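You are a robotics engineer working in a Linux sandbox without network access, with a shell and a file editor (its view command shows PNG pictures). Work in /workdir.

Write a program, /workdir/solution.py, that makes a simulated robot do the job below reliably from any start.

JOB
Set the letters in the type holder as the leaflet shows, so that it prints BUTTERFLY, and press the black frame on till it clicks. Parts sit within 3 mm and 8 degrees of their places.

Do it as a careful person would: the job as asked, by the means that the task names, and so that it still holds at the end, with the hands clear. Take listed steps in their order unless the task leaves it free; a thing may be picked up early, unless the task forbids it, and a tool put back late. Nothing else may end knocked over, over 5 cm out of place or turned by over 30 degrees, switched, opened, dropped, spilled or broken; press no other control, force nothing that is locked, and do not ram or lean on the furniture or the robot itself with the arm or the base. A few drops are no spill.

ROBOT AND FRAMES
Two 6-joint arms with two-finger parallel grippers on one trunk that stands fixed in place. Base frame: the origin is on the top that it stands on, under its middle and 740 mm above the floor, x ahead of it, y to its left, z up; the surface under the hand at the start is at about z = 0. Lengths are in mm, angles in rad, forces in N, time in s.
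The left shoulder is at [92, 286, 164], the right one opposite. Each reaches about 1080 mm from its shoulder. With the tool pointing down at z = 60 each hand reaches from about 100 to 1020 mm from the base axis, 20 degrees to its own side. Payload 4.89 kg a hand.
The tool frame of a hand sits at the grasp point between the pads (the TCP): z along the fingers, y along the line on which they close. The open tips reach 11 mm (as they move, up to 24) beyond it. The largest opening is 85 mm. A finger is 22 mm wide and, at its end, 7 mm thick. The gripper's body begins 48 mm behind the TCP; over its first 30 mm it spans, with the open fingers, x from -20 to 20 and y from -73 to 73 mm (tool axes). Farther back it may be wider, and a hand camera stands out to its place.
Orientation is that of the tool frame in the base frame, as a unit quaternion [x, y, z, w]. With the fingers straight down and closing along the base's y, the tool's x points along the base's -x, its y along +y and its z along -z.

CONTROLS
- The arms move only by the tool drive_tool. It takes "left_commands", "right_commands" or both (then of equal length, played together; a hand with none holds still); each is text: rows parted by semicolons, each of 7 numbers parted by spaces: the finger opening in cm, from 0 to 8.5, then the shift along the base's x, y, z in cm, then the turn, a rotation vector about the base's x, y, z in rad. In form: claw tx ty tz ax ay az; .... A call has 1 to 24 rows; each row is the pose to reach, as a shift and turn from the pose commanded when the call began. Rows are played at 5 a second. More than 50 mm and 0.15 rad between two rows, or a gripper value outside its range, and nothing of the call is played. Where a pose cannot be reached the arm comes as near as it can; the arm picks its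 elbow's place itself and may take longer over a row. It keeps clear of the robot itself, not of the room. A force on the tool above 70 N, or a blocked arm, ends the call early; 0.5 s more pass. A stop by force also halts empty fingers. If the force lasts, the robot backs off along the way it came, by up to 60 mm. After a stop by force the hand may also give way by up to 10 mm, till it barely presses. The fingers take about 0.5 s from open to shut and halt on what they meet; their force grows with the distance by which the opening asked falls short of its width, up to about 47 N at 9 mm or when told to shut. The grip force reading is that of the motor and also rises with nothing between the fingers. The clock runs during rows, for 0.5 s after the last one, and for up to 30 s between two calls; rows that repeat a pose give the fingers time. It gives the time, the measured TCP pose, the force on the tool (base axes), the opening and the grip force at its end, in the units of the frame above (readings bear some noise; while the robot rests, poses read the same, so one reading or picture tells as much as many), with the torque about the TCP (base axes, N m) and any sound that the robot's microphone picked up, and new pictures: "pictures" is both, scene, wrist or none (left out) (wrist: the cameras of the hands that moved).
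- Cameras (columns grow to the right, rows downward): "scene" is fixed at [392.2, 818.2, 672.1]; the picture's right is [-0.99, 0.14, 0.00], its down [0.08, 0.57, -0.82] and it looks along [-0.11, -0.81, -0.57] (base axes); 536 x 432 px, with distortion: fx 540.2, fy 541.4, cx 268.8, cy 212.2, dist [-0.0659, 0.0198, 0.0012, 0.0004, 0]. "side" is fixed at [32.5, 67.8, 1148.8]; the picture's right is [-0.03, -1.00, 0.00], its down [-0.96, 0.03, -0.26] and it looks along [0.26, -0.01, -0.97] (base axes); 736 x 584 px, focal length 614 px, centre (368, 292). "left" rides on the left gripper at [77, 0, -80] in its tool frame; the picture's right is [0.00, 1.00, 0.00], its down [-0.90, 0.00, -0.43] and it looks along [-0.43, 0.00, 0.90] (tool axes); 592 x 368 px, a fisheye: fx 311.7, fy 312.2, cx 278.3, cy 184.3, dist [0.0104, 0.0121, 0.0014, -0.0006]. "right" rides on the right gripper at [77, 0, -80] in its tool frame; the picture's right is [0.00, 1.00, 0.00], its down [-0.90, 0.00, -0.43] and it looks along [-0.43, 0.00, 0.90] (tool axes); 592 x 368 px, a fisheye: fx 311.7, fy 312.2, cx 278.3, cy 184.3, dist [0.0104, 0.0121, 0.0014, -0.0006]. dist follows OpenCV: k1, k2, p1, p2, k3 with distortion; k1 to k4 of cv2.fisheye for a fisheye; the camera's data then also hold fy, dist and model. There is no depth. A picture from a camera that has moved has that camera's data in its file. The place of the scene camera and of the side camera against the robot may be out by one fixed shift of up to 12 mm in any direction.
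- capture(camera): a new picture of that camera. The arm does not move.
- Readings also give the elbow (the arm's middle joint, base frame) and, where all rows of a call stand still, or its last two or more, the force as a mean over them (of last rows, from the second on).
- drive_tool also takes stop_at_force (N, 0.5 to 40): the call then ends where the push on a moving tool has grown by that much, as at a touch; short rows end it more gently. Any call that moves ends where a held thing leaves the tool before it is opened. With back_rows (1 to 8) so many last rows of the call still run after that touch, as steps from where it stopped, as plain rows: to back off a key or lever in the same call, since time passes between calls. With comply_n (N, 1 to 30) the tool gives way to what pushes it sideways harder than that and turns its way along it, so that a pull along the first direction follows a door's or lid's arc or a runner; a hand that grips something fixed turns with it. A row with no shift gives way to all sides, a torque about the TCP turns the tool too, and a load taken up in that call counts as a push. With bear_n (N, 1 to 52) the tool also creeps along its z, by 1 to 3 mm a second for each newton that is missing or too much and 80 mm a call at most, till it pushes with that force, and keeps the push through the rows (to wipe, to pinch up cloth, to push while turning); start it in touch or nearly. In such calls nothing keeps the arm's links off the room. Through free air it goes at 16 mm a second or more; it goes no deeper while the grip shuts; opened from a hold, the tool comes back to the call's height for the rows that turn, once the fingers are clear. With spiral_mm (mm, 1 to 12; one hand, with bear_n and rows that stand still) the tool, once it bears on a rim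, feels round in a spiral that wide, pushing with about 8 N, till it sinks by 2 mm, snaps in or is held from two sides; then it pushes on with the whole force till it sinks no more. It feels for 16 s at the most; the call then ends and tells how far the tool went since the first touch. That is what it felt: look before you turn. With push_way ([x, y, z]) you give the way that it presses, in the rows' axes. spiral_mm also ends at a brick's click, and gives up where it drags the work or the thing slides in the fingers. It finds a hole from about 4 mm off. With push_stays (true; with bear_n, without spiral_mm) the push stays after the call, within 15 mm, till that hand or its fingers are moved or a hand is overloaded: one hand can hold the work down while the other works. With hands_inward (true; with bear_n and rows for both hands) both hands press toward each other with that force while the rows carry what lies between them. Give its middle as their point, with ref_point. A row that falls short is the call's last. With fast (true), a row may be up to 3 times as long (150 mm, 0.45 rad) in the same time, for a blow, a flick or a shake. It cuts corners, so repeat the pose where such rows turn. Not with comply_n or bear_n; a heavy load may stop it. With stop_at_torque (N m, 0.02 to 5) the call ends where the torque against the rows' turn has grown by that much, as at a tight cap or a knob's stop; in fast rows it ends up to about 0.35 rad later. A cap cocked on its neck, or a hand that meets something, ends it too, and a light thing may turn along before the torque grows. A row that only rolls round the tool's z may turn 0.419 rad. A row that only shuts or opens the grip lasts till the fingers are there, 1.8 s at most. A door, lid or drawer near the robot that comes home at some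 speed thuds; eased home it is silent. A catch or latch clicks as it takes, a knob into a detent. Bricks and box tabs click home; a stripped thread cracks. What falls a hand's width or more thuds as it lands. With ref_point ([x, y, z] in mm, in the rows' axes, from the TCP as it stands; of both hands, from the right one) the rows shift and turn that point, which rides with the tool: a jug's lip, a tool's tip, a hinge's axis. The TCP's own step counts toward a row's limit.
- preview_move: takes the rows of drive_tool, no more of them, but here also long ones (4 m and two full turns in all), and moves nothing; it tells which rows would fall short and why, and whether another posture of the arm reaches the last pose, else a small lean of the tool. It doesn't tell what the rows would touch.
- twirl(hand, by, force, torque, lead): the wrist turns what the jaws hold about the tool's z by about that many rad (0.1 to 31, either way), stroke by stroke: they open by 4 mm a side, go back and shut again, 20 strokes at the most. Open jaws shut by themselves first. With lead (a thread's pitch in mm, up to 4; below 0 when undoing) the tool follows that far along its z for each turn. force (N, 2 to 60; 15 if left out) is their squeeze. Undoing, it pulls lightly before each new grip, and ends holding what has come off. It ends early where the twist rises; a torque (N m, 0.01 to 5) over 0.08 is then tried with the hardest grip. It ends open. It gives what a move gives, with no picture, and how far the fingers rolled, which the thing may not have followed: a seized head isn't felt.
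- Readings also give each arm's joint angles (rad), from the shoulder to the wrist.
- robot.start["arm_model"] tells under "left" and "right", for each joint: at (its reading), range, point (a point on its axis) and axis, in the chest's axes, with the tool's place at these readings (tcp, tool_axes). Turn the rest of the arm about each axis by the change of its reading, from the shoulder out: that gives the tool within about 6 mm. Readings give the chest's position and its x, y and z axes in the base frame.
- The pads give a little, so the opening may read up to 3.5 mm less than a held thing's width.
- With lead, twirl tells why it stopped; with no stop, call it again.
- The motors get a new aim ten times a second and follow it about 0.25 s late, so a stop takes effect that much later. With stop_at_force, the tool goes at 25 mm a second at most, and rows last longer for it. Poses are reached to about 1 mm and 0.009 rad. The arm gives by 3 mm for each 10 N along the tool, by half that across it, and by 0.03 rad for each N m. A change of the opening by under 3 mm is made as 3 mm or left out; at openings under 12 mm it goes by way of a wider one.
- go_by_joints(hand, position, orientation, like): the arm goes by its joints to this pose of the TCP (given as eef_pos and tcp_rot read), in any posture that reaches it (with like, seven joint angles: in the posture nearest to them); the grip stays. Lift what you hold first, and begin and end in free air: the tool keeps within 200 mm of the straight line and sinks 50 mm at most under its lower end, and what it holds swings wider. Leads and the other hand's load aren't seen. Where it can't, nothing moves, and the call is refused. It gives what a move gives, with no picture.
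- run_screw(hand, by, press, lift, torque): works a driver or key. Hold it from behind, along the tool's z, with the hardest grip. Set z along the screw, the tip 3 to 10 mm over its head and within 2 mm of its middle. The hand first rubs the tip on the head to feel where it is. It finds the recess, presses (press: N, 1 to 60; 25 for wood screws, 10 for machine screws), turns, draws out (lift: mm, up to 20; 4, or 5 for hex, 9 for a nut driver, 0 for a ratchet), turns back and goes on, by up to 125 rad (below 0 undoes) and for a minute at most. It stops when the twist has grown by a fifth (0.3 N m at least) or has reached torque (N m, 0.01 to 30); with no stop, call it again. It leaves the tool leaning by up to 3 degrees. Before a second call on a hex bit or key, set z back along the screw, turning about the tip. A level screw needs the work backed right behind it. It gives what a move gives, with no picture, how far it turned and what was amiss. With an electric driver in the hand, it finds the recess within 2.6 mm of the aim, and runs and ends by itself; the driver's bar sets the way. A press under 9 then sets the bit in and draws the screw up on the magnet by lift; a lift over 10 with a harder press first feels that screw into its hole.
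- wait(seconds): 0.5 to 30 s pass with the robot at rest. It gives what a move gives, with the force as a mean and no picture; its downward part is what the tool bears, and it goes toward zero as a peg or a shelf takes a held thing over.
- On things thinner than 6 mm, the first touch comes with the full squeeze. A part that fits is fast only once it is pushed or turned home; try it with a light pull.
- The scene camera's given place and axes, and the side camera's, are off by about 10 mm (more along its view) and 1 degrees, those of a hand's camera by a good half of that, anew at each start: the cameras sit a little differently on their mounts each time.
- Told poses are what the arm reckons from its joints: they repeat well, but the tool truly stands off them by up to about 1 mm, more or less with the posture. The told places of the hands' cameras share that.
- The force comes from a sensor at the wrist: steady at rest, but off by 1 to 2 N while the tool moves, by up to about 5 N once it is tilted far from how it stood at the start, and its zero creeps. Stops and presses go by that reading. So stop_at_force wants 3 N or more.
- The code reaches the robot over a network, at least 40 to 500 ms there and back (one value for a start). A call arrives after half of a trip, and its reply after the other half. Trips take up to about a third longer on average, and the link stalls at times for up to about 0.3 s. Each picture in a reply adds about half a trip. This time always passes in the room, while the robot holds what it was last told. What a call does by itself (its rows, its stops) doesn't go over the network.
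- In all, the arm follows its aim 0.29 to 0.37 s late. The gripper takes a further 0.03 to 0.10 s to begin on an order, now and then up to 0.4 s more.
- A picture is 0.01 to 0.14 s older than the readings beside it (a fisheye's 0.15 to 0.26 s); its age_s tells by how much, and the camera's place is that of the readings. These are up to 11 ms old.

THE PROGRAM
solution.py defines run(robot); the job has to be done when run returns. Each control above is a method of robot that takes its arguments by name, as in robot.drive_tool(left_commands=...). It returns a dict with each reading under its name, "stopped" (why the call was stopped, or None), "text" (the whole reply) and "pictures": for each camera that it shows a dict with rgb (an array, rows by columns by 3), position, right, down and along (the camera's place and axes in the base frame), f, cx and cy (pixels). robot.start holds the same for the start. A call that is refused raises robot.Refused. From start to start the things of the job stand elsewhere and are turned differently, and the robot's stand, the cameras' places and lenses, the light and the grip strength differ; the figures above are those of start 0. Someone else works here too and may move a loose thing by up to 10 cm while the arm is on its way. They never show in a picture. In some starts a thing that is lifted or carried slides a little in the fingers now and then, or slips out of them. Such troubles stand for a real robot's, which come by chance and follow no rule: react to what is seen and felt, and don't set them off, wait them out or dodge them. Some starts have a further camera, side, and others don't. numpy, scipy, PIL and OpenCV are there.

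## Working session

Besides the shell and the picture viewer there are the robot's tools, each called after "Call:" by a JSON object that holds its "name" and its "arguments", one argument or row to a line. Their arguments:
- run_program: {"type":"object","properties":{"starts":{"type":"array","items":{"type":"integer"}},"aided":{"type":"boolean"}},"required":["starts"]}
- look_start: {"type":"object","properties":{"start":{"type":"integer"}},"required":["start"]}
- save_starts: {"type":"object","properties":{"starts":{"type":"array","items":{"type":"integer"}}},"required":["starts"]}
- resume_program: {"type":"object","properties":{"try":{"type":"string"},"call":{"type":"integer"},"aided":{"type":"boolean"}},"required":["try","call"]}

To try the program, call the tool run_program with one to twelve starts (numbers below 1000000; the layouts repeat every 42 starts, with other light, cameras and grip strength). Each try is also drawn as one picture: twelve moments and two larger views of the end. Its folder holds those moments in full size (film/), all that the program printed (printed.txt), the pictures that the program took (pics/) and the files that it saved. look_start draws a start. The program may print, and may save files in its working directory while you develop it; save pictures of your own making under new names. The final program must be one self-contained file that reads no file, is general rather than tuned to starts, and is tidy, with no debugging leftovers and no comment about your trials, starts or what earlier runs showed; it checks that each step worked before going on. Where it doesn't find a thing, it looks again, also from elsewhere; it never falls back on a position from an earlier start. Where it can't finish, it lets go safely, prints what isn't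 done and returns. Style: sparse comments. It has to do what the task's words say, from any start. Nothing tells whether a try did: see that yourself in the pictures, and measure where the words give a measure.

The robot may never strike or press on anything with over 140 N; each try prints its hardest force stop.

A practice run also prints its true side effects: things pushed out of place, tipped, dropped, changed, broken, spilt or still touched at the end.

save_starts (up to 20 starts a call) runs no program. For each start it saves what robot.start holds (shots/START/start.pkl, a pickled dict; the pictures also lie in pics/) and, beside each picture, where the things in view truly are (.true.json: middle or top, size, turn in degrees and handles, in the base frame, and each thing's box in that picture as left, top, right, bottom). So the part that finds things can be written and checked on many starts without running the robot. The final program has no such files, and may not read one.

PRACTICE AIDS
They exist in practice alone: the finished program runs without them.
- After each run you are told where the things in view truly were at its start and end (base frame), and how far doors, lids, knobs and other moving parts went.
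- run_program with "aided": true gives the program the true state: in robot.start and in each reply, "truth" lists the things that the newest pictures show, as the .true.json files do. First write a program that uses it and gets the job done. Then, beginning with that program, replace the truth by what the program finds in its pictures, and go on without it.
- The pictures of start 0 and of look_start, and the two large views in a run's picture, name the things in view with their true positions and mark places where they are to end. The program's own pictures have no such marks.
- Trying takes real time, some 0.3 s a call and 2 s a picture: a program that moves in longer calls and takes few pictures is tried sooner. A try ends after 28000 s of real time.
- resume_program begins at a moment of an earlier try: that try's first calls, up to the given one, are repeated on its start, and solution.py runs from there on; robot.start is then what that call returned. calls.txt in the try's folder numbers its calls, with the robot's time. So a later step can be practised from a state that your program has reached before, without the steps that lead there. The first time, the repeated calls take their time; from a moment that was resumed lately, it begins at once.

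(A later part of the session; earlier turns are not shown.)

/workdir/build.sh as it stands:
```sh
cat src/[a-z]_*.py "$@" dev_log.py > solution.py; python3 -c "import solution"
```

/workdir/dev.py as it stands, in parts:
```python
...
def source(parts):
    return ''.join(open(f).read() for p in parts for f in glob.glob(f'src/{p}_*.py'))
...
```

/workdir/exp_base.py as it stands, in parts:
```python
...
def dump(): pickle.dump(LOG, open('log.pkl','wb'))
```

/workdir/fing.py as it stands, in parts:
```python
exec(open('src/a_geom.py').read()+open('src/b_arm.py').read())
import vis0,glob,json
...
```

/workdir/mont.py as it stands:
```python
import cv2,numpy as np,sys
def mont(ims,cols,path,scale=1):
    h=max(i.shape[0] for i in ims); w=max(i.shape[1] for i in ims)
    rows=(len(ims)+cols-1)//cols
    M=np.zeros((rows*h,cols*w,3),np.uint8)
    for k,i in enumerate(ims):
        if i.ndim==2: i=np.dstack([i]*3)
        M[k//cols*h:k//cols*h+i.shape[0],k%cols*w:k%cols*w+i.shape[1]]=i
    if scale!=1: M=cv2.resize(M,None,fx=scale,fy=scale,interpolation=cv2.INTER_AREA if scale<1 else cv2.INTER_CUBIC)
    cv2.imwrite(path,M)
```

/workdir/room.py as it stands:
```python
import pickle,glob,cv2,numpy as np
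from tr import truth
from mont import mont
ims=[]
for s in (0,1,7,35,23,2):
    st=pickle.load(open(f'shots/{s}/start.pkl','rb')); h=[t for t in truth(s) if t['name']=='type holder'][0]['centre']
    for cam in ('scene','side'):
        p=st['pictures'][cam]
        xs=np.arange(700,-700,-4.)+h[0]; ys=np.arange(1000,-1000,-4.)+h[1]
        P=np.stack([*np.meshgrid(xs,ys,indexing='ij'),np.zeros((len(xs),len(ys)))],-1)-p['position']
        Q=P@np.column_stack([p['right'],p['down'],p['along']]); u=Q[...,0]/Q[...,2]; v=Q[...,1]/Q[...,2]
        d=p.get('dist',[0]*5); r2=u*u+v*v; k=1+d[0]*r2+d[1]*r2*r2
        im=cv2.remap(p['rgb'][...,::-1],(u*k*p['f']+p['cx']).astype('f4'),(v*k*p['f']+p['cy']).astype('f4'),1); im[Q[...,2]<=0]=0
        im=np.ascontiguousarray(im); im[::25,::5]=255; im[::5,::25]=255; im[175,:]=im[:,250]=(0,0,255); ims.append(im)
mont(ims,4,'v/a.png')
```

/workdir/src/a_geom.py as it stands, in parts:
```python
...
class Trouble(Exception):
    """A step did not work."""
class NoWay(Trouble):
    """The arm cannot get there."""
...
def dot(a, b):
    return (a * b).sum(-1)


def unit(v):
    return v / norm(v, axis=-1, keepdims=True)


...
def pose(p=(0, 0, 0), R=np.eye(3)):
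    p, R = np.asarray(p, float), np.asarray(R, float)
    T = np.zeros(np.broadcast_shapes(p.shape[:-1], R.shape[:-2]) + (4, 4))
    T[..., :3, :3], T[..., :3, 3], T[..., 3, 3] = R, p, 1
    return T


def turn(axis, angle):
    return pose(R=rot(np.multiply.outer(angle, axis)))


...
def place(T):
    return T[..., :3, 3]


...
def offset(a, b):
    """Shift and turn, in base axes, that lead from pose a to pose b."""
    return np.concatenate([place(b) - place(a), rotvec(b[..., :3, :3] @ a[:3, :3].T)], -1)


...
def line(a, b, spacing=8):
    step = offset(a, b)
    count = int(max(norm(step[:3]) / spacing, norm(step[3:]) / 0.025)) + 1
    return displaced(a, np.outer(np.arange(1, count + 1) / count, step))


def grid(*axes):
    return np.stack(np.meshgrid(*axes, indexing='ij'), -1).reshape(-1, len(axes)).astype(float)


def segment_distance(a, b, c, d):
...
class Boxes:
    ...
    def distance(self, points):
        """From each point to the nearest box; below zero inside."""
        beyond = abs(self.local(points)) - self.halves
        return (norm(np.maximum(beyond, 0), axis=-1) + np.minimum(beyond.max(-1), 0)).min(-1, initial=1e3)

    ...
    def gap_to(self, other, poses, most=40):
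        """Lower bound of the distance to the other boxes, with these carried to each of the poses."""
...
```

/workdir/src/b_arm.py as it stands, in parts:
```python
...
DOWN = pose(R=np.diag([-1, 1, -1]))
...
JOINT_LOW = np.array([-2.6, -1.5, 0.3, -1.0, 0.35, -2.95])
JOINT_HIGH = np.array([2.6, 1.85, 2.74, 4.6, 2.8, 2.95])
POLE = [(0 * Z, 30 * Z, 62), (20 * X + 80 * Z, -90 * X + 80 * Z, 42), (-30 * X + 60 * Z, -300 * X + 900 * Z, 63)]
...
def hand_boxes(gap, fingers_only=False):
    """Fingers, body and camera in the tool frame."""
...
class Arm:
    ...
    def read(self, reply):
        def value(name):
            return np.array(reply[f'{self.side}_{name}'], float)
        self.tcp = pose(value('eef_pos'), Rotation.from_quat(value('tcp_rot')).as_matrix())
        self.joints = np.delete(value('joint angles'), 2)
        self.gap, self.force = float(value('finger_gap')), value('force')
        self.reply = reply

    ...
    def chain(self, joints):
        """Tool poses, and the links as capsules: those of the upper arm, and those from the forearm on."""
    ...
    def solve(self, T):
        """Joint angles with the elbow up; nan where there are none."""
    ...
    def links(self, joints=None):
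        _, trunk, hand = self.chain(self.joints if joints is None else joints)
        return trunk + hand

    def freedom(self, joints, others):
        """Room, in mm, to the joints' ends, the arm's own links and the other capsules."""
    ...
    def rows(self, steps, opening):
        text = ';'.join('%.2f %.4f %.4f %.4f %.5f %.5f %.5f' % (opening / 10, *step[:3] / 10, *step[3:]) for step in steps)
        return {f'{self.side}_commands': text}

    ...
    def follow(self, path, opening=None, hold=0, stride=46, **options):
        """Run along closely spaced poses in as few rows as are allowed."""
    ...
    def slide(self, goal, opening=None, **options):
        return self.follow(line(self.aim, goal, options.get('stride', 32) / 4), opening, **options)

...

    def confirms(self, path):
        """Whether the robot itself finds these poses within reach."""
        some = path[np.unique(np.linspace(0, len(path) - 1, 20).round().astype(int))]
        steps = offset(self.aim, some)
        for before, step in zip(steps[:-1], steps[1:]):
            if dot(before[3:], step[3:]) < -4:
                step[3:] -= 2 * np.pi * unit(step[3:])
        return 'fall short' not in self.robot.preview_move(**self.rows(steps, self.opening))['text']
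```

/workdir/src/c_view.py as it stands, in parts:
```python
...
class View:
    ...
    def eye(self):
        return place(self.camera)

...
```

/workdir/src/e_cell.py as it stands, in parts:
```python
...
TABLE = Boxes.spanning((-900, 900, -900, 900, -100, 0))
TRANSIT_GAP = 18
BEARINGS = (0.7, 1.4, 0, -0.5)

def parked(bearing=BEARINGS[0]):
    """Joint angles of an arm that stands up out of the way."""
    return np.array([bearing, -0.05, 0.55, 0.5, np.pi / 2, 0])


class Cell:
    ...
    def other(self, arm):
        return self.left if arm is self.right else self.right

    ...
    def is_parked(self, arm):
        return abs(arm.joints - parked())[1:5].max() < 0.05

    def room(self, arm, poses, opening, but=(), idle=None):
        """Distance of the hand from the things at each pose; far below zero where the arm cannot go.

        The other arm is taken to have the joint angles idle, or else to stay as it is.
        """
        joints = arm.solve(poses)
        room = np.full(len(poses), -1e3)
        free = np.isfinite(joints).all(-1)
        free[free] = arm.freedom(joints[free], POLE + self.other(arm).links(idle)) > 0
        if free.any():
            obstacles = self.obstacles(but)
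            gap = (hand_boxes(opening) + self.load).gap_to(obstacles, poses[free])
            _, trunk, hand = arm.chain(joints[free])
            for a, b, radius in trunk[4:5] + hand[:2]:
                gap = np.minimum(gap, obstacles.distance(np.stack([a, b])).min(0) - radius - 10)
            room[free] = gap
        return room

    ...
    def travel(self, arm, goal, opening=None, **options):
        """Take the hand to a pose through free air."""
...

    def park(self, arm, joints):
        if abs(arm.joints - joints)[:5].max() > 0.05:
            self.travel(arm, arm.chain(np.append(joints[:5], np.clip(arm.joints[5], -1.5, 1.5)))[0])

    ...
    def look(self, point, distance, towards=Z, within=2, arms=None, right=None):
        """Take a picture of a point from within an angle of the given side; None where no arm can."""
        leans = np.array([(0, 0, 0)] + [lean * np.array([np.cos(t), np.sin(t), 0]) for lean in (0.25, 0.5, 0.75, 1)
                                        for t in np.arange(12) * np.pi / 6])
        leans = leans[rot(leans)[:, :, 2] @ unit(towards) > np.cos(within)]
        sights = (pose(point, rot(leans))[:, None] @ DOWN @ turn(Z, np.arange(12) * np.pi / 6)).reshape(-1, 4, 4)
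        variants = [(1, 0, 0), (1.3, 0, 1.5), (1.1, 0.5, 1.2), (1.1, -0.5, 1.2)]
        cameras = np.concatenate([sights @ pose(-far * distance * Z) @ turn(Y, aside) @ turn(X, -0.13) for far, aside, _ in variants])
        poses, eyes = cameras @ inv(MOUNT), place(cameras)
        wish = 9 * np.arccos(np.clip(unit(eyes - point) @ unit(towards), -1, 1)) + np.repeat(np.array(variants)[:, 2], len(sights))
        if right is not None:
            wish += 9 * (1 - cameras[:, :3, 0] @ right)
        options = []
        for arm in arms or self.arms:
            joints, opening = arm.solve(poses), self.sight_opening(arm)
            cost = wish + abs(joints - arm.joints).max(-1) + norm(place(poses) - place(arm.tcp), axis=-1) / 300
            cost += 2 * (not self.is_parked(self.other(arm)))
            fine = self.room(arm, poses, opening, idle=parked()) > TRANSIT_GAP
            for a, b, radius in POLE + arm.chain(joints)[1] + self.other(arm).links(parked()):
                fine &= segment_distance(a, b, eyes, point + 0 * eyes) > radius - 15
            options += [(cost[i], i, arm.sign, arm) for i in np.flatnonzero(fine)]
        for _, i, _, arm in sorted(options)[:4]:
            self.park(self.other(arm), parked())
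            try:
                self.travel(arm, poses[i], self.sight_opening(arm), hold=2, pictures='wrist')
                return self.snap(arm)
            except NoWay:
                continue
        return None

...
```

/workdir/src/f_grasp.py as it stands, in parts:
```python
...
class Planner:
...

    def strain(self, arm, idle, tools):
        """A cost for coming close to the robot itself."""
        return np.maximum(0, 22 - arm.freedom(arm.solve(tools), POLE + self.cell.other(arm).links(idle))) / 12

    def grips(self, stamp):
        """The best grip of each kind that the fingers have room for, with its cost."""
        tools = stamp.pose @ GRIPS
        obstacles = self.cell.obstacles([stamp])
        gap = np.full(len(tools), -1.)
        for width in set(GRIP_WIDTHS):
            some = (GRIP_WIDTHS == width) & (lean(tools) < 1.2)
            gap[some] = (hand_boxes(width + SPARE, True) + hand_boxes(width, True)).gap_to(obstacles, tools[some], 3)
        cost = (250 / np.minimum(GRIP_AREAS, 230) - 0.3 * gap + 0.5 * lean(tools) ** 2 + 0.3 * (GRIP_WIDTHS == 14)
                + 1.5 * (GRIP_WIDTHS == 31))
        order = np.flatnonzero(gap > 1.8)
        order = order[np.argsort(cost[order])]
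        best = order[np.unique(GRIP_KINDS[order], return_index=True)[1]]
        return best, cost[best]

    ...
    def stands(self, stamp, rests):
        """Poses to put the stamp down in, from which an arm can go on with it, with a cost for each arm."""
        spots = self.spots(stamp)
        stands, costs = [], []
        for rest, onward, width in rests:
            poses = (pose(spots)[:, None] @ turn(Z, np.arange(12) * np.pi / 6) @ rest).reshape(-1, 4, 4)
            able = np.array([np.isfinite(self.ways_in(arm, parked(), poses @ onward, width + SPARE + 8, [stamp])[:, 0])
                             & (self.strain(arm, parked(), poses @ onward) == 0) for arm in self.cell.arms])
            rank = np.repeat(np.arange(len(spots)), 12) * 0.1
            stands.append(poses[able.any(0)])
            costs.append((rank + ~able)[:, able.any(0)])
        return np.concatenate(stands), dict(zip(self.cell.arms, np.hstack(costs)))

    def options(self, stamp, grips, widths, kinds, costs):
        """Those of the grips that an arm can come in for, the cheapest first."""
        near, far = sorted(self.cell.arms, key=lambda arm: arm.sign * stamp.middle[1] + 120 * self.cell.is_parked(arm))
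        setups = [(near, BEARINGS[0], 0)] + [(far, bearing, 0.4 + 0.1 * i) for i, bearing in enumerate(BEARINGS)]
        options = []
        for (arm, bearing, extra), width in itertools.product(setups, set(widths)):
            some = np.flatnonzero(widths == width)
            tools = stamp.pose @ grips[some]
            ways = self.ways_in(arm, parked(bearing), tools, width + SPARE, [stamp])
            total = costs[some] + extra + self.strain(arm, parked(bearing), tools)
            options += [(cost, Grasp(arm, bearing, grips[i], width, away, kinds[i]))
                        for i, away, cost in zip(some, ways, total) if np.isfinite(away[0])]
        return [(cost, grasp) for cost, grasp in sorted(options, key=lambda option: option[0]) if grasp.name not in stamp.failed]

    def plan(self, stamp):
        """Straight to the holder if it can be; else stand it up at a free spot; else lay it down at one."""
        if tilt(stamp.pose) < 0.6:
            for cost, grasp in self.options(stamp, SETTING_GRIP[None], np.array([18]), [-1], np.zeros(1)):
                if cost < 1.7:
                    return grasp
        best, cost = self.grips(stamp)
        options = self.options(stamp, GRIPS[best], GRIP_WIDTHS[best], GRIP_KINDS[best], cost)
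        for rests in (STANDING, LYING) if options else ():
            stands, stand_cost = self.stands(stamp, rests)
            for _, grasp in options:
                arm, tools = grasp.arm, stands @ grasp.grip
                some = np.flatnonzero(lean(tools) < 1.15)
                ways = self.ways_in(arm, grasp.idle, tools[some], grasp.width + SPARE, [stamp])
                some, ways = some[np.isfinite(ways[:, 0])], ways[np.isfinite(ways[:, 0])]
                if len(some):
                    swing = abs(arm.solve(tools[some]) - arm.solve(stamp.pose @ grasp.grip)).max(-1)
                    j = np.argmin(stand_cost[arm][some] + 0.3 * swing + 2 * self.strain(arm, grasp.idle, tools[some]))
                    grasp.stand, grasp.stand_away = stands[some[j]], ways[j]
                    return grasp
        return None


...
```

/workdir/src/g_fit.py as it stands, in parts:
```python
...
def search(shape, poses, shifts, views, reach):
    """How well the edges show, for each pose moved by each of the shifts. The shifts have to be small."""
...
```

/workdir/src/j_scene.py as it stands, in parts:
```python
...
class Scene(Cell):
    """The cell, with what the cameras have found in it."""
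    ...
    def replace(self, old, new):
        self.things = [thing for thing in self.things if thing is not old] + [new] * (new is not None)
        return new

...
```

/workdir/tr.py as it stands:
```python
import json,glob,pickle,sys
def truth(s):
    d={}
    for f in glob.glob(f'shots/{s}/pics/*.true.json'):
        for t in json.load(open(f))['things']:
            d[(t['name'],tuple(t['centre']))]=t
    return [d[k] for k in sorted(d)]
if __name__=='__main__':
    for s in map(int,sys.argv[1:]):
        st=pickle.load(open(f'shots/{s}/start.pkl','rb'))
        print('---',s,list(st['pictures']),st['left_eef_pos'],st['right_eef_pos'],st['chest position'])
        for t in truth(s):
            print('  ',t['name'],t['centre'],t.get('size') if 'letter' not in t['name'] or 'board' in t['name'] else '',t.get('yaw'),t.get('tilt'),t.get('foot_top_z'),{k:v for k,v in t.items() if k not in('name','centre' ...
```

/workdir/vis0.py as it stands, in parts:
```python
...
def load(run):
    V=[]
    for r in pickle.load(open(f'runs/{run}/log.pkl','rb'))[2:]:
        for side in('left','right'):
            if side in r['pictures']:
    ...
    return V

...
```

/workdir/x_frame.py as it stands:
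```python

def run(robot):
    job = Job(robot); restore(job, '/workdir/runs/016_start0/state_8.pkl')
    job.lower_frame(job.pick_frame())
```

```bash
cd /workdir; wc -l exp*.py p?.py kin0.py room.py; cat exp3.py | head -50; ls runs | head -20 | tr '\n' ' '; head -c 1500 p3.py
```

```text
   34 exp1.py
   18 exp2.py
   29 exp3.py
    7 exp4.py
   45 exp_base.py
   38 p1.py
   30 p2.py
   38 p3.py
   46 kin0.py
   15 room.py
  300 total
import re
class Blob:
    def __init__(s,b): s.boxes=b; s.shape=None
def run(robot):
    c=Cell(robot); out=[]
    c.things=[Blob(Boxes.spanning((0,750,-600,700,0,70))),Blob(Boxes.spanning((0,300,-450,450,0,296)).at(pose(490*X)@turn(Y,0.464))),Blob(Boxes.spanning((-900,900,-900,-750,0,900)))]
    for a in c.arms:
        a.slide(pose(max(0,350-place(a.tcp)[2])*Z)@a.aim)
    rng=np.random.default_rng(0)
    def probe(arm,n):
        o=c.other(arm); done=0
        for _ in range(4000):
            az=rng.uniform(-0.3,1.9); d=np.array([np.cos(az),np.sin(az),0]); la=az+rng.uniform(-1,1); ld=np.array([-np.sin(la),np.cos(la),0])
            Rr=turn(ld,rng.uniform(0.2,1.1))@DOWN@turn(Z,rng.uniform(-3,3))
            path=pose(c.right.shoulder*[1,1,0]+np.outer(np.arange(250,69,-10),d)+rng.uniform(25,45)*Z)@Rr
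            q=arm.solve(path)
            if not np.isfinite(q[:14]).all(): continue
            if arm.freedom(q[:3],POLE+o.links()).min()<5: continue
            if (np.minimum(q-JOINT_LOW,JOINT_HIGH-q)[:15].min()<0) or abs(q[0,5]-arm.joints[5])>2.2: continue
            lead=line(arm.aim,pose(100*Z)@path[0]); lead=lead[[len(lead)//2,-1]]
            if arm.freedom(arm.solve(lead),POLE+o.links()).min()<5: continue
            P=np.concatenate([lead,path]); t=robot.preview_move(**arm.rows(offset(arm.aim,P),30))['text']
            out.append((arm.side,o.joints.copy(),P,t)); done+=1
            if done==n: break
    c.travel(c.left,c.left.chain(PARKED)[0])
    c.travel(c.right,pose([330,-200,200])@DOWN,30); probe(c.right,120)
    c.travel(c.right,c.right.chain(np.array([1.4,-0.05,0.45,0.4,np.pi/2,0]))[0]); print(c.right.joints)
    c.travel(c.left,pose([280,-150,200])@turn(Z,-0.8)@DOWN,30); print(c.left.joints); probe(c.left,150)
    _pk.dump(out,open('prev.pkl','wb'))
002_start1 005_start0 006_start0 007_start0 008_start0 009_start0 010_start1 011_start1 012_start0 013_start43 013_start45 013_start49 013_start52 014_start55 014_start61 014_start63 014_start64 014_start65 014_start73 014_start77 exec(''.join(open(f'src/{f}.py').read() for f in 'a_geom b_arm'.split()))
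import pickle,re,collections
np.set_printoptions(suppress=True, precision=1, linewidth=200)
class R: start=pickle.load(open('shots/0/start.pkl','rb'))
A={s:Arm(R,s) for s in('left','right')}
TN='foot shoulder house upper elbow fore'.split(); HN='w1 w2 w3 palm cam fing'.split()
def pairs(arm,oq,T):
    q=arm.solve(T); _,tr,h=arm.chain(q); o=A['left' if arm.side=='right' else 'right']; d={}
    src=tr if arm.side=='right' else o.chain(oq)[1]
    for n,(a,b,r) in zip(TN[:4],src):
        for m,(c,e,s) in list(zip(HN,h))[1:]: d[n+'-'+m]=float(segment_distance(a,b,c,e)-r-s)
    for n,(a,b,r) in zip(('pf','plate','pole'),POLE):
        for m,(c,e,s) in zip(HN+TN[3:],h+tr[3:]): d[n+'-'+m]=float(segment_distance(a,b,c,e)-r-s)
    k=min(d,key=d.get); return k,d[k],d
S=collections.defaultdict(list)
for side,oq,P,t in pickle.load(open('runs/012_start0/prev.pkl','rb')):
    m=re.search(r'\(row (\d+): ([^;]*); short by ([\d.]+) mm and ([\d.]+)',t)
    if not m: S[side,'ok'].append(0); continue
    row=int(m[1])-1
    if row<3: S[side,'early '+m[2]].append(row); continue
    T=P[row].copy(); T[:3,3]+=(P[row-1]-P[row])[:3,3]/10*min(10,float(m[3]))
    k,d,_=pairs(A[side],oq,T); S[side,m[2][-22:],k].append(d)
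    if k=='foot-fing': S[side,'radius'].append(norm((place(T@pose(15*Z))-A['right'].shoulder)[:2]))
for k in sorted(S): print(k,len(S[k]),np.percentile(S[k],[0,10,50,90,100]))
from scipy.optimize import least_squa
```

```bash
cd /workdir; cat > exp5.py <<'E'

def run(robot):
    c=Scene(robot); out=[]
    for a in c.arms:
        a.slide(pose(max(0,350-place(a.tcp)[2])*Z)@a.aim)
    rng=np.random.default_rng(0)
    def probe(arm,n,high):
        o=c.other(arm); done=0; oth=POLE+o.links()
        for _ in range(60000):
            la=rng.uniform(0,6.3); ld=np.array([-np.sin(la),np.cos(la),0])
            Rr=turn(ld,rng.uniform(0,1.1))@DOWN@turn(Z,rng.uniform(-3.1,3.1))
            p=np.array([rng.uniform(30,450),rng.uniform(-560,560),rng.uniform(100,450) if rng.random()<high else rng.uniform(20,100)])
            q=arm.solve(pose(p)@Rr)
            if not np.isfinite(q).all() or abs(arm.freedom(q,oth)-5)>15 or np.minimum(q-JOINT_LOW,JOINT_HIGH-q).min()<0.12 or abs(q[5]-arm.joints[5])>2.4: continue
            g=arm.freedom(arm.solve(pose(p+np.eye(3))@Rr),oth)-arm.freedom(q,oth); g[2]=max(g[2],0); g=unit(g+1e-6)
            path=pose(p+np.outer(np.arange(72,-37,-6),g))@Rr
            qs=arm.solve(path)
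            if not np.isfinite(qs).all() or arm.freedom(qs[0],oth)<35: continue
            mid=pose(place(path[0])+[40,0,40])@Rr
            lead=np.concatenate([line(arm.aim,mid),line(mid,path[0])])
            ql=arm.solve(lead)
            if arm.freedom(ql,oth).min()<35 or abs(np.diff(ql,axis=0)).max()>0.15: continue
            l1=line(arm.aim,mid)
            P=np.concatenate([l1[[len(l1)//2,-1]],path]); t=robot.preview_move(**arm.rows(offset(arm.aim,P),30))['text']
            out.append((arm.side,o.joints.copy(),P,t)); done+=1
            if done==n: break
    for arm in c.right,c.left:
        o=c.other(arm)
        for b,n in ((0.7,170),(1.4,60),(-0.5,60)):
            if o is c.right and b==0.7: c.park(o,parked(b))
            c.travel(arm,pose([400,-150*arm.sign,200])@DOWN,30)
            c.park(o,parked(b))
            c.travel(arm,pose([380,-60*arm.sign,170])@DOWN,30); probe(arm,n,0.4)
            _pk.dump(out,open('prev.pkl','wb'))
        c.travel(arm,pose([400,-300*arm.sign,250])@DOWN,30)
E
bash build.sh exp5.py
```

```text
(no output)
```

Call:
{"name": "run_program", "arguments": {
  "starts": [0]
}}

```text
start 0: the program ran to its end; ended at 294 s after 602 calls; force stops 0; side effects: none; picture: runs/018_start0/film.png
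truly, at the start (base frame, mm): letter b stamp middle [331.0, 268.0, 23.0], turned -110.0 degrees; letter u stamp middle [222.0, -466.0, 15.0], turned -95.0 degrees; letter t stamp middle [207.0, 110.0, 7.0], turned -178.0 degrees; letter t stamp middle [325.0, -237.0, 23.0], turned -92.0 degrees; letter e stamp middle [323.0, 144.0, 23.0], turned -92.0 degrees; letter r stamp middle [209.0, 61.0, 7.0], turned 6.0 degrees; letter f stamp middle [174.0, -232.0, 15.0], turned -49.0 degrees; letter l stamp middle [119.0, 35.0, 15.0], turned -146.0 degrees; letter y stamp middle [498.0, 44.0, 15.0], turned -158.0 degrees; clamp frame middle [458.0, -330.0, 21.0], turned -88.0 degrees; stamp leaflet middle [629.0, -109.0, 133.0], turned -90.0 degrees; letter v stamp middle [361.0, -273.0, 23.0], turned -83.0 degrees; floral fabric middle [387.0, 430.0, 24.0], its own corners [[320.0, 520.0, 5.0], [261.0, 424.0, 0.0], [400.0, 341.0, 26.0], [510.0, 343.0, 1.0]], 23% lying open; type holder middle [317.0, -97.0, 16.0], turned -90.0 degrees; type board middle [378.0, -333.0, 9.0], turned -88.0 degrees; letter a stamp middle [357.0, 228.0, 23.0], turned -90.0 degrees
truly, at the end (base frame, mm): letter b stamp middle [331.0, 268.0, 23.0], turned -110.0 degrees; letter u stamp middle [222.0, -466.0, 15.0], turned -95.0 degrees; letter t stamp middle [207.0, 110.0, 7.0], turned -178.0 degrees; letter t stamp middle [325.0, -237.0, 23.0], turned -92.0 degrees; letter e stamp middle [323.0, 144.0, 23.0], turned -92.0 degrees; letter r stamp middle [209.0, 61.0, 7.0], turned 6.0 degrees; letter f stamp middle [174.0, -232.0, 15.0], turned -49.0 degrees; letter l stamp middle [119.0, 35.0, 15.0], turned -146.0 degrees; letter y stamp middle [498.0, 44.0, 15.0], turned -158.0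 degrees; clamp frame middle [458.0, -330.0, 21.0], turned -88.0 degrees; letter a stamp middle [357.0, 228.0, 23.0], turned -90.0 degrees; floral fabric middle [387.0, 430.0, 24.0], its own corners [[320.0, 520.0, 5.0], [261.0, 424.0, 0.0], [400.0, 341.0, 26.0], [510.0, 343.0, 1.0]], 23% lying open; letter board middle [357.0, 158.0, 4.0], turned -90.0 degrees; letter p stamp middle [357.0, 88.0, 23.0], turned -83.0 degrees
calls 603 real 313 cpu 90
```

```bash
cd /workdir; cat > p4.py <<'E'
from dev import *
import re,collections
G={}; exec(source('ab'),G); globals().update(G)
np.set_printoptions(precision=0)
class R: start=pickle.load(open('shots/0/start.pkl','rb'))
A={s:Arm(R,s) for s in('left','right')}
TN='foot shoulder house upper elbow fore'.split(); HN='w1 w2 w3 palm cam fing'.split()
def pairs(arm,oq,T):
    q=arm.solve(T); _,tr,h=arm.chain(q); o=A['left' if arm.side=='right' else 'right']; d={}
    def add(pre,N1,L1,N2,L2):
        for n,(a,b,r) in zip(N1,L1):
            for m,(c,e,s) in zip(N2,L2): d[pre+n+'-'+m]=float(segment_distance(a,b,c,e)-r-s)
    add('',TN[:4],tr[:4],HN[1:],h[1:]); add('',TN[5:],tr[5:],HN[3:],h[3:])
    add('',('pf','plate','pole'),POLE,HN+TN[3:],h+tr[3:]); add('O.',TN+HN,o.links(oq),HN+TN[3:],h+tr[3:])
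    k=min(d,key=d.get); return k,d[k],d
S=collections.defaultdict(list)
if __name__=='__main__':
  for side,oq,P,t in pickle.load(open('runs/018_start0/prev.pkl','rb')):
    m=re.search(r'\(row (\d+): ([^;]*); short by ([\d.]+) mm and ([\d.]+)',t)
    if not m: k,d,_=pairs(A[side],oq,P[-1]); S[k,'ok'].append(d); continue
    row=int(m[1])-1
    if row<3: S['early',m[2]].append(row); continue
    T=P[row].copy(); T[:3,3]+=(P[row-1]-P[row])[:3,3]/6*min(6,float(m[3]))
    k,d,_=pairs(A[side],oq,T); S[k,m[2][-10:]].append(d)
  for k in sorted(S): print(*k,len(S[k]),np.percentile(S[k],[0,25,50,75,100]))
E
python3 p4.py
```

```text
O.elbow-cam  other arm 1 [-1. -1. -1. -1. -1.]
O.elbow-w2  other arm 4 [-0.  6. 10. 13. 15.]
O.elbow-w3  other arm 6 [ 4.  5. 11. 20. 25.]
O.fing-w2  other arm 5 [-4. -0.  1. 10. 11.]
O.fing-w2 ok 1 [20. 20. 20. 20. 20.]
O.fing-w3  other arm 6 [ 9. 12. 13. 15. 19.]
O.fing-w3 ok 1 [4. 4. 4. 4. 4.]
O.foot-fing bot's body 2 [ 3.  5.  7. 10. 12.]
O.fore-w3  other arm 2 [-11.  -5.  -0.   5.  10.]
O.house-cam  other arm 24 [-23. -13.  -9.  -7.  10.]
O.house-fing  other arm 8 [-18. -12.  -5.  -3.   1.]
O.house-palm  other arm 22 [-14.  -8.  -6.  -3.   3.]
O.house-palm ok 1 [-18. -18. -18. -18. -18.]
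O.house-w2  other arm 8 [-24. -16. -12.  -6.  -1.]
O.house-w2 ok 1 [-18. -18. -18. -18. -18.]
O.house-w3  other arm 20 [-24.  -7.  -3.  -1.   4.]
O.palm-w2  other arm 1 [20. 20. 20. 20. 20.]
O.shoulder-cam  other arm 17 [-17. -15. -13. -10.  -3.]
O.shoulder-cam bot's body 2 [ 7.  9. 11. 13. 16.]
O.shoulder-cam ok 3 [-22. -20. -19. -18. -16.]
O.shoulder-fing  other arm 15 [-30. -19. -13.  -7.  -3.]
O.shoulder-fing bot's body 9 [-10.   0.   3.   6.  16.]
O.shoulder-fing ok 3 [-24. -22. -20. -19. -18.]
O.shoulder-palm  other arm 12 [-20. -12. -10.  -8.  -5.]
O.shoulder-palm bot's body 18 [-16. -10.  -1.   4.   9.]
O.shoulder-w2  other arm 2 [-24. -22. -20. -17. -15.]
O.shoulder-w2 bot's body 8 [-19.  -3.   3.  12.  26.]
O.shoulder-w2 ok 3 [-23. -23. -22. -19. -16.]
O.shoulder-w3  other arm 17 [-23. -17.  -9.  -6.  -2.]
O.shoulder-w3 bot's body 3 [-4. -1.  2.  2.  2.]
O.shoulder-w3 ok 1 [-27. -27. -27. -27. -27.]
O.upper-cam  other arm 8 [-14. -12.  -5.  -0.   9.]
O.upper-cam ok 2 [-18. -17. -17. -17. -17.]
O.upper-fing  other arm 5 [-13. -12. -11.  -8.   5.]
O.upper-palm  other arm 5 [-16.  -8.  -6.  -6.  21.]
O.upper-w2  other arm 14 [-31. -10.  -4.   5.  15.]
O.upper-w2 ok 6 [-30. -25. -21. -20. -16.]
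O.upper-w3  other arm 7 [-16. -15. -13.  -9.  -5.]
O.upper-w3 ok 4 [-17. -17. -17. -16. -16.]
foot-fing bot's body 5 [-9. -1. -0.  5. 11.]
fore-cam ok 2 [ 4.  6.  9. 11. 14.]
house-cam bot's body 13 [-18. -10.  -6.  -3.  15.]
house-fing bot's body 29 [-21.  -8.  -3.   2.   6.]
house-palm bot's body 20 [-11.  -4.  -2.   1.   5.]
pf-cam bot's body 2 [-9. -8. -8. -7. -7.]
pf-fing bot's body 18 [-15.  -6.  -2.  -0.   2.]
plate-cam bot's body 7 [-21. -20. -18.  -9.  -3.]
plate-cam ok 2 [-21. -21. -20. -19. -18.]
plate-fing bot's body 25 [-31. -21. -16. -11.  -1.]
plate-fing ok 4 [-23. -21. -20. -19. -17.]
plate-palm bot's body 23 [-27. -20. -15. -10.   2.]
plate-palm ok 5 [-21. -20. -19. -18. -18.]
plate-w2 bot's body 2 [-23. -21. -19. -17. -15.]
plate-w2 ok 5 [-27. -26. -23. -15. -14.]
plate-w3 bot's body 7 [-25. -21. -18. -17. -14.]
pole-cam bot's body 11 [-17.  -9.  -1.   9.  30.]
pole-cam ok 1 [-20. -20. -20. -20. -20.]
pole-elbow bot's body 22 [-76. -43. -28. -10.  27.]
pole-elbow ok 11 [-43. -32. -28. -25.  -8.]
pole-fing bot's body 1 [-17. -17. -17. -17. -17.]
pole-palm bot's body 6 [-11.  -2.   3.   4.   6.]
pole-upper bot's body 2 [25. 25. 26. 26. 26.]
pole-w2 bot's body 58 [-15.  -6.  -0.   3.  33.]
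pole-w2 ok 1 [-10. -10. -10. -10. -10.]
pole-w3 bot's body 2 [30. 30. 30. 31. 31.]
pole-w3 ok 2 [-39. -38. -37. -37. -36.]
shoulder-fing bot's body 14 [-13.  -6.   5.   9.  12.]
shoulder-fing ok 2 [-21. -21. -20. -19. -19.]
upper-fing bot's body 1 [-19. -19. -19. -19. -19.]
```

```bash
cd /workdir; python3 - <<'E'
p='src/e_cell.py'; s=open(p).read()
a=s.index("    def room(self"); b=s.index("    def park(self")
s=s[:a]+'''    def freedom(self, arm, poses, idle=None):
        """The arm's room to the robot itself. The other arm has the joint angles idle, or else stays as it is."""
        return arm.freedom(arm.solve(poses), POLE + self.other(arm).links(idle))

    def strain(self, arm, poses, idle):
        """A cost for coming close to the robot itself."""
        return np.maximum(0, SELF_GAP - self.freedom(arm, poses, idle)) / 16

    def clearance(self, arm, poses, opening, but=(), idle=None):
        """At each pose, the arm's room to the things and to the robot itself."""
        gap, freedom = np.full(len(poses), -1e3), self.freedom(arm, poses, idle)
        free = freedom > -25
        if free.any():
            obstacles = self.obstacles(but)
            gap[free] = (hand_boxes(opening) + self.load).gap_to(obstacles, poses[free])
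            _, trunk, hand = arm.chain(arm.solve(poses[free]))
            for a, b, radius in trunk[4:5] + hand[:2]:
                gap[free] = np.minimum(gap[free], obstacles.distance(np.stack([a, b])).min(0) - radius - 10)
        return np.stack([gap, freedom], -1)

    def room(self, arm, poses, opening, but=(), idle=None):
        """The arm's room to the things at each pose; far below zero where it cannot go."""
        gap, freedom = self.clearance(arm, poses, opening, but, idle).T
        return np.where(freedom > 0, gap, -1e3)

    def leg(self, arm, a, b, opening, need):
        """A clear path between two sets of joint angles: straight if it can be, else as the joints go."""
        ends = place(arm.chain(np.array([a, b]))[0])
        count = int(max(norm(ends[1] - ends[0]) / 7, abs(b - a).sum() / 0.03)) + 2
        share = np.linspace(0, 1, count)[:, None]
        swung = arm.chain(a + share * (b - a))[0]
        for path in pose(ends[0] + share * (ends[1] - ends[0]), swung[:, :3, :3]), swung:
            if abs(np.diff(arm.solve(path), axis=0)).max() < 0.12:
                if (self.clearance(arm, path[1:-1:2], opening) >= need).all():
                    return path[1:]
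        return None

    def route(self, arm, goal, opening, margin):
        """The quickest chain of clear paths to the goal, by way of raised poses."""
        ends = np.array([arm.aim, goal])
        raised = [pose(height * Z) @ end for end in ends for height in (50, 150)]
        raised += [end @ pose(-90 * Z) for end in ends]
        hubs = pose(grid([300, 440], [-420 * arm.sign, -200 * arm.sign, 40 * arm.sign], [220, 360]), DOWN[:3, :3])
        nodes = arm.solve(np.concatenate([ends, raised, hubs]))
        nodes[-len(hubs):, 5] = nodes[:2, 5].mean()
        poses = arm.chain(nodes)[0]
        need = np.minimum(self.clearance(arm, poses, opening) - [1, 3], [TRANSIT_GAP, margin])
        usable = [i for i in range(len(nodes)) if i < 2 or (need[i] >= [TRANSIT_GAP, need[:2, 1].min()]).all()]
        time = np.maximum(norm(place(poses)[:, None] - place(poses), axis=-1) / 230, abs(nodes[:, None] - nodes).max(-1) / 0.7)
        reached, queue = {0: []}, [(time[0, i] + time[i, 1] + 0.3 * (i != 1), time[0, i], 0, i) for i in usable[1:]]
        heapq.heapify(queue)
        while queue and 1 not in reached and need[1].min() > -4:
            _, spent, a, b = heapq.heappop(queue)
            path = None if b in reached else self.leg(arm, nodes[a], nodes[b], opening, np.minimum(need[a], need[b]))
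            if path is not None:
                reached[b] = reached[a] + [path]
                for c in usable:
                    if c not in reached:
                        total = spent + 0.3 + time[b, c]
                        heapq.heappush(queue, (total + time[c, 1] + 0.3 * (c != 1), total, b, c))
        return reached.get(1)

    def passable(self, arm, paths):
        return self.freedom(arm, np.concatenate(paths)).min() > SELF_GAP + 10 or arm.confirms(paths)

    def travel(self, arm, goal, opening=None, onward=(), **options):
        """Take the hand to a pose through free air, provided that it can go on from there along the onward paths."""
        opening = arm.opening if opening is None else opening
        for margin in SELF_GAP, 2 * SELF_GAP, 0:
            legs = self.route(arm, goal, max(opening, arm.gap), margin)
            if legs and self.passable(arm, [*legs, *onward]):
                stopped = None
                for path in legs:
                    stopped = stopped or arm.follow(path, opening, **(options if path is legs[-1] else {}))
                if not stopped:
                    return
                if stopped != 'fell short':
                    raise Trouble(stopped)
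        raise NoWay('no clear way for the arm')

'''+s[b:]
s=s.replace("TRANSIT_GAP = 18\n","TRANSIT_GAP, SELF_GAP = 18, 30\n")
s=s.replace("cost += 2 * (not self.is_parked(self.other(arm)))","cost += 2 * (not self.is_parked(self.other(arm))) + 2 * self.strain(arm, poses, parked())")
open(p,'w').write(s)
p='src/b_arm.py'; s=open(p).read()
a=s.index("    def confirms(self")
s=s[:a]+'''    def confirms(self, paths):
        """Whether the robot itself finds these paths within reach."""
        total = sum(len(path) for path in paths)
        counts = [1 + (24 - len(paths)) * len(path) // total for path in paths]
        some = [path[np.linspace(len(path) - 1, 0, count, endpoint=False).astype(int)[::-1]] for path, count in zip(paths, counts)]
        steps = offset(self.aim, np.concatenate(some))
        for before, step in zip(steps[:-1], steps[1:]):
            if dot(before[3:], step[3:]) < -4:
                step[3:] -= 2 * np.pi * unit(step[3:])
        return 'short by' not in self.robot.preview_move(**self.rows(steps, self.opening))['text']


'''
open(p,'w').write(s)
p='src/f_grasp.py'; s=open(p).read()
a=s.index("    def strain(self"); b=s.index("    def grips(self")
s=s[:a]+s[b:]
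s=s.replace("self.strain(arm, parked(), poses @ onward)","self.cell.strain(arm, poses @ onward, parked())")
s=s.replace("self.strain(arm, parked(bearing), tools)","self.cell.strain(arm, tools, parked(bearing))")
s=s.replace("self.strain(arm, grasp.idle, tools[some])","self.cell.strain(arm, tools[some], grasp.idle)")
open(p,'w').write(s)
E
grep -n strain src/*.py | cut -c1-170; python3 - <<'E'
import pickle,collections,re
P=pickle.load(open('/workdir/runs/018_start0/prev.pkl','rb'))
c=collections.Counter(re.sub(r'[\d.]+','#',t)[:400] for *_,t in P)
for k,v in c.most_common(12): print(v,re.sub(r'(#, )+','#, ',k))
E
bash build.sh x_frame.py
```

```text
src/e_cell.py:39:    def strain(self, arm, poses, idle):
src/e_cell.py:142:            cost += 2 * (not self.is_parked(self.other(arm))) + 2 * self.strain(arm, poses, parked())
src/f_grasp.py:102:                             & (self.cell.strain(arm, poses @ onward, parked()) == 0) for arm in self.cell.arms])
src/f_grasp.py:117:            total = costs[some] + extra + self.cell.strain(arm, tools, parked(bearing))
src/f_grasp.py:139:                    j = np.argmin(stand_cost[arm][some] + 0.3 * swing + 2 * self.cell.strain(arm, tools[some], grasp.idle))
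61 every row is in reach
14 left hand would fall short: row #, # (row #: the arm would meet the robot's body; short by # mm and # rad; no clear posture reaches the last pose from here)
13 left hand would fall short: row #, # (row #: the arm would meet the robot's body; short by # mm and # rad; no clear posture reaches the last pose from here)
12 left hand would fall short: row #, # (row #: the arm would meet the other arm; short by # mm and # rad; no clear posture reaches the last pose from here; it does with the tool turned by [-#, #] rad about the base axes)
11 right hand would fall short: row #, # (row #: the arm would meet the robot's body; short by # mm and # rad; no clear posture reaches the last pose from here)
11 left hand would fall short: row #, # (row #: the arm would meet the robot's body; short by # mm and # rad; no clear posture reaches the last pose from here)
10 left hand would fall short: row #, # (row #: the arm would meet the other arm; short by # mm and # rad; no clear posture reaches the last pose from here; it does with the tool turned by [-#, #] rad about the base axes)
8 right hand would fall short: row #, # (row #: the arm would meet the robot's body; short by # mm and # rad; no clear posture reaches the last pose from here)
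8 right hand would fall short: row #, # (row #: the arm would meet the robot's body; short by # mm and # rad; no clear posture reaches the last pose from here)
8 left hand would fall short: row #, # (row #: the arm would meet the robot's body; short by # mm and # rad; no clear posture reaches the last pose from here)
7 right hand would fall short: row #, # (row #: the arm would meet the other arm; short by # mm and # rad; no clear posture reaches the last pose from here)
7 right hand would fall short: row #, # (row #: the arm would meet the robot's body; short by # mm and # rad; no clear posture reaches the last pose from here)
```

```bash
cd /workdir; sed -i "s/return 'short by' not in self.robot/return 'fall short' not in self.robot/" src/b_arm.py; bash build.sh x_frame.py
```

```text
(no output)
```

Call:
{"name": "resume_program", "arguments": {
  "try": "016_start0",
  "call": 226
}}

```text
start 0: the program ran to its end; ended at 688 s after 18 calls; force stops 0; side effects: none; picture: runs/019_start0/film.png
truly, at the start (base frame, mm): letter b stamp middle [331.0, 268.0, 23.0], turned -110.0 degrees; letter u stamp middle [222.0, -466.0, 15.0], turned -95.0 degrees; letter t stamp middle [207.0, 110.0, 7.0], turned -178.0 degrees; letter t stamp middle [325.0, -237.0, 23.0], turned -92.0 degrees; letter e stamp middle [323.0, 144.0, 23.0], turned -92.0 degrees; letter r stamp middle [209.0, 61.0, 7.0], turned 6.0 degrees; letter f stamp middle [174.0, -232.0, 15.0], turned -49.0 degrees; letter l stamp middle [119.0, 35.0, 15.0], turned -146.0 degrees; letter y stamp middle [498.0, 44.0, 15.0], turned -158.0 degrees; clamp frame middle [458.0, -330.0, 21.0], turned -88.0 degrees; stamp leaflet middle [629.0, -109.0, 133.0], turned -90.0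 degrees; letter v stamp middle [361.0, -273.0, 23.0], turned -83.0 degrees; floral fabric middle [387.0, 430.0, 24.0], its own corners [[320.0, 520.0, 5.0], [261.0, 424.0, 0.0], [400.0, 341.0, 26.0], [510.0, 343.0, 1.0]], 23% lying open; type holder middle [317.0, -97.0, 16.0], turned -90.0 degrees; type board middle [378.0, -333.0, 9.0], turned -88.0 degrees; letter a stamp middle [357.0, 228.0, 23.0], turned -90.0 degrees
truly, at the end (base frame, mm): letter b stamp middle [316.0, -165.0, 37.0], turned -90.0 degrees; letter u stamp middle [317.0, -148.0, 37.0], turned -90.0 degrees; letter t stamp middle [315.0, -114.0, 37.0], turned -90.0 degrees; letter t stamp middle [316.0, -131.0, 37.0], turned -89.0 degrees; letter e stamp middle [315.0, -96.0, 37.0], turned -89.0 degrees; letter r stamp middle [315.0, -79.0, 37.0], turned -89.0 degrees; letter f stamp middle [315.0, -62.0, 37.0], turned -90.0 degrees; letter l stamp middle [315.0, -45.0, 37.0], turned -90.0 degrees; letter y stamp middle [315.0, -27.0, 37.0], turned -90.0 degrees; clamp frame middle [316.0, -97.0, 36.0], turned -90.0 degrees; type holder middle [316.0, -97.0, 16.0], turned -89.0 degrees; letter v stamp middle [361.0, -273.0, 23.0], turned -83.0 degrees; letter p stamp middle [357.0, 88.0, 23.0], turned -83.0 degrees; type board middle [378.0, -333.0, 9.0], turned -88.0 degrees; letter board middle [357.0, 158.0, 4.0], turned -90.0 degrees; stamp leaflet middle [629.0, -109.0, 133.0], turned -90.0 degrees
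calls 19 real 60 cpu 3
```

```bash
cd /workdir; cat runs/019_start0/notes.txt | cut -c1-400; python3 - <<'E'
import pickle,numpy as np,cv2
L=pickle.load(open('runs/019_start0/log.pkl','rb'))
ims=[]
for i,(n,k,r) in enumerate(L):
    x=[l for l in r['text'].split('\n') if not l.startswith(('left','right','chest','clock'))]
    if x: print(i,x,[k for k in r if not k.startswith(('left','right','chest'))])
    for c,p in (r.get('pictures') or {}).items():
        if i>2 and c=='right': ims.append(p['rgb'][:,:,::-1])
print(len(ims))
ims=[ims[i] for i in (0,1,2,3,4,len(ims)-1)]
cv2.imwrite('v/a.png',np.vstack([np.hstack(ims[:2]),np.hstack(ims[2:4]),np.hstack(ims[4:])]))
E
```

```text
1 639s frame 0.65 [-0.82 -0.7  -0.03 -0.   -0.    0.  ]
1 639s frame [ 456.99 -330.36   16.76] -1.54 ('right', 0.7, 0)
3 650s frame 0.65 [ 0.82  0.5  -0.04  0.    0.    0.  ]
5 654s gap 41.90
7 660s holder 0.72 [ 0.4  -0.28 -1.12 -0.    0.   -0.  ]
7 660s hold [0.84 0.84] [ 0.04 -0.01  0.28 -0.01 -0.    0.01]
10 670s frame down (0, 0) [-0.19  0.12  1.39] [0.2 0.1 1.1] stopped in row 14 (right hand): the force on the tool changed by as much as was asked; the commanded pose now lies on the row's line, as far along as the tool got
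14 676s touch [315.5 -97.   64.8] [-0.8  0.7  1.1] 25.00
15 680s press [315.9 -97.1  64.3] [-2.9  0.9 16.2] 25.30 ['clock: 679.6']
16 683s press [315.8 -96.8  63.4] [-3.7 -4.4 30.1] 25.60 ['clock: 682.6', 'heard: snap']
17 686s press [315.6 -96.7  63.4] [-11.6  -7.2  53.1] 25.00 ['clock: 685.7']
18 687s STOP stopped in row 3 (right hand): the held thing left the tool; the commanded pose is now the measured one
10 ["stopped in row 14 (right hand): the force on the tool changed by as much as was asked; the commanded pose now lies on the row's line, as far along as the tool got"] ['stopped', 'text', 'clock', 'stopped in row 14 (right hand)', 'pictures']
14 ["stopped in row 5 (right hand): the force on the tool changed by as much as was asked; the commanded pose now lies on the row's line, as far along as the tool got"] ['stopped', 'text', 'clock', 'stopped in row 5 (right hand)', 'pictures']
16 ['heard: snap'] ['stopped', 'text', 'clock', 'heard', 'pictures']
18 ['stopped in row 3 (right hand): the held thing left the tool; the commanded pose is now the measured one'] ['stopped', 'text', 'clock', 'stopped in row 3 (right hand)', 'pictures']
9
```

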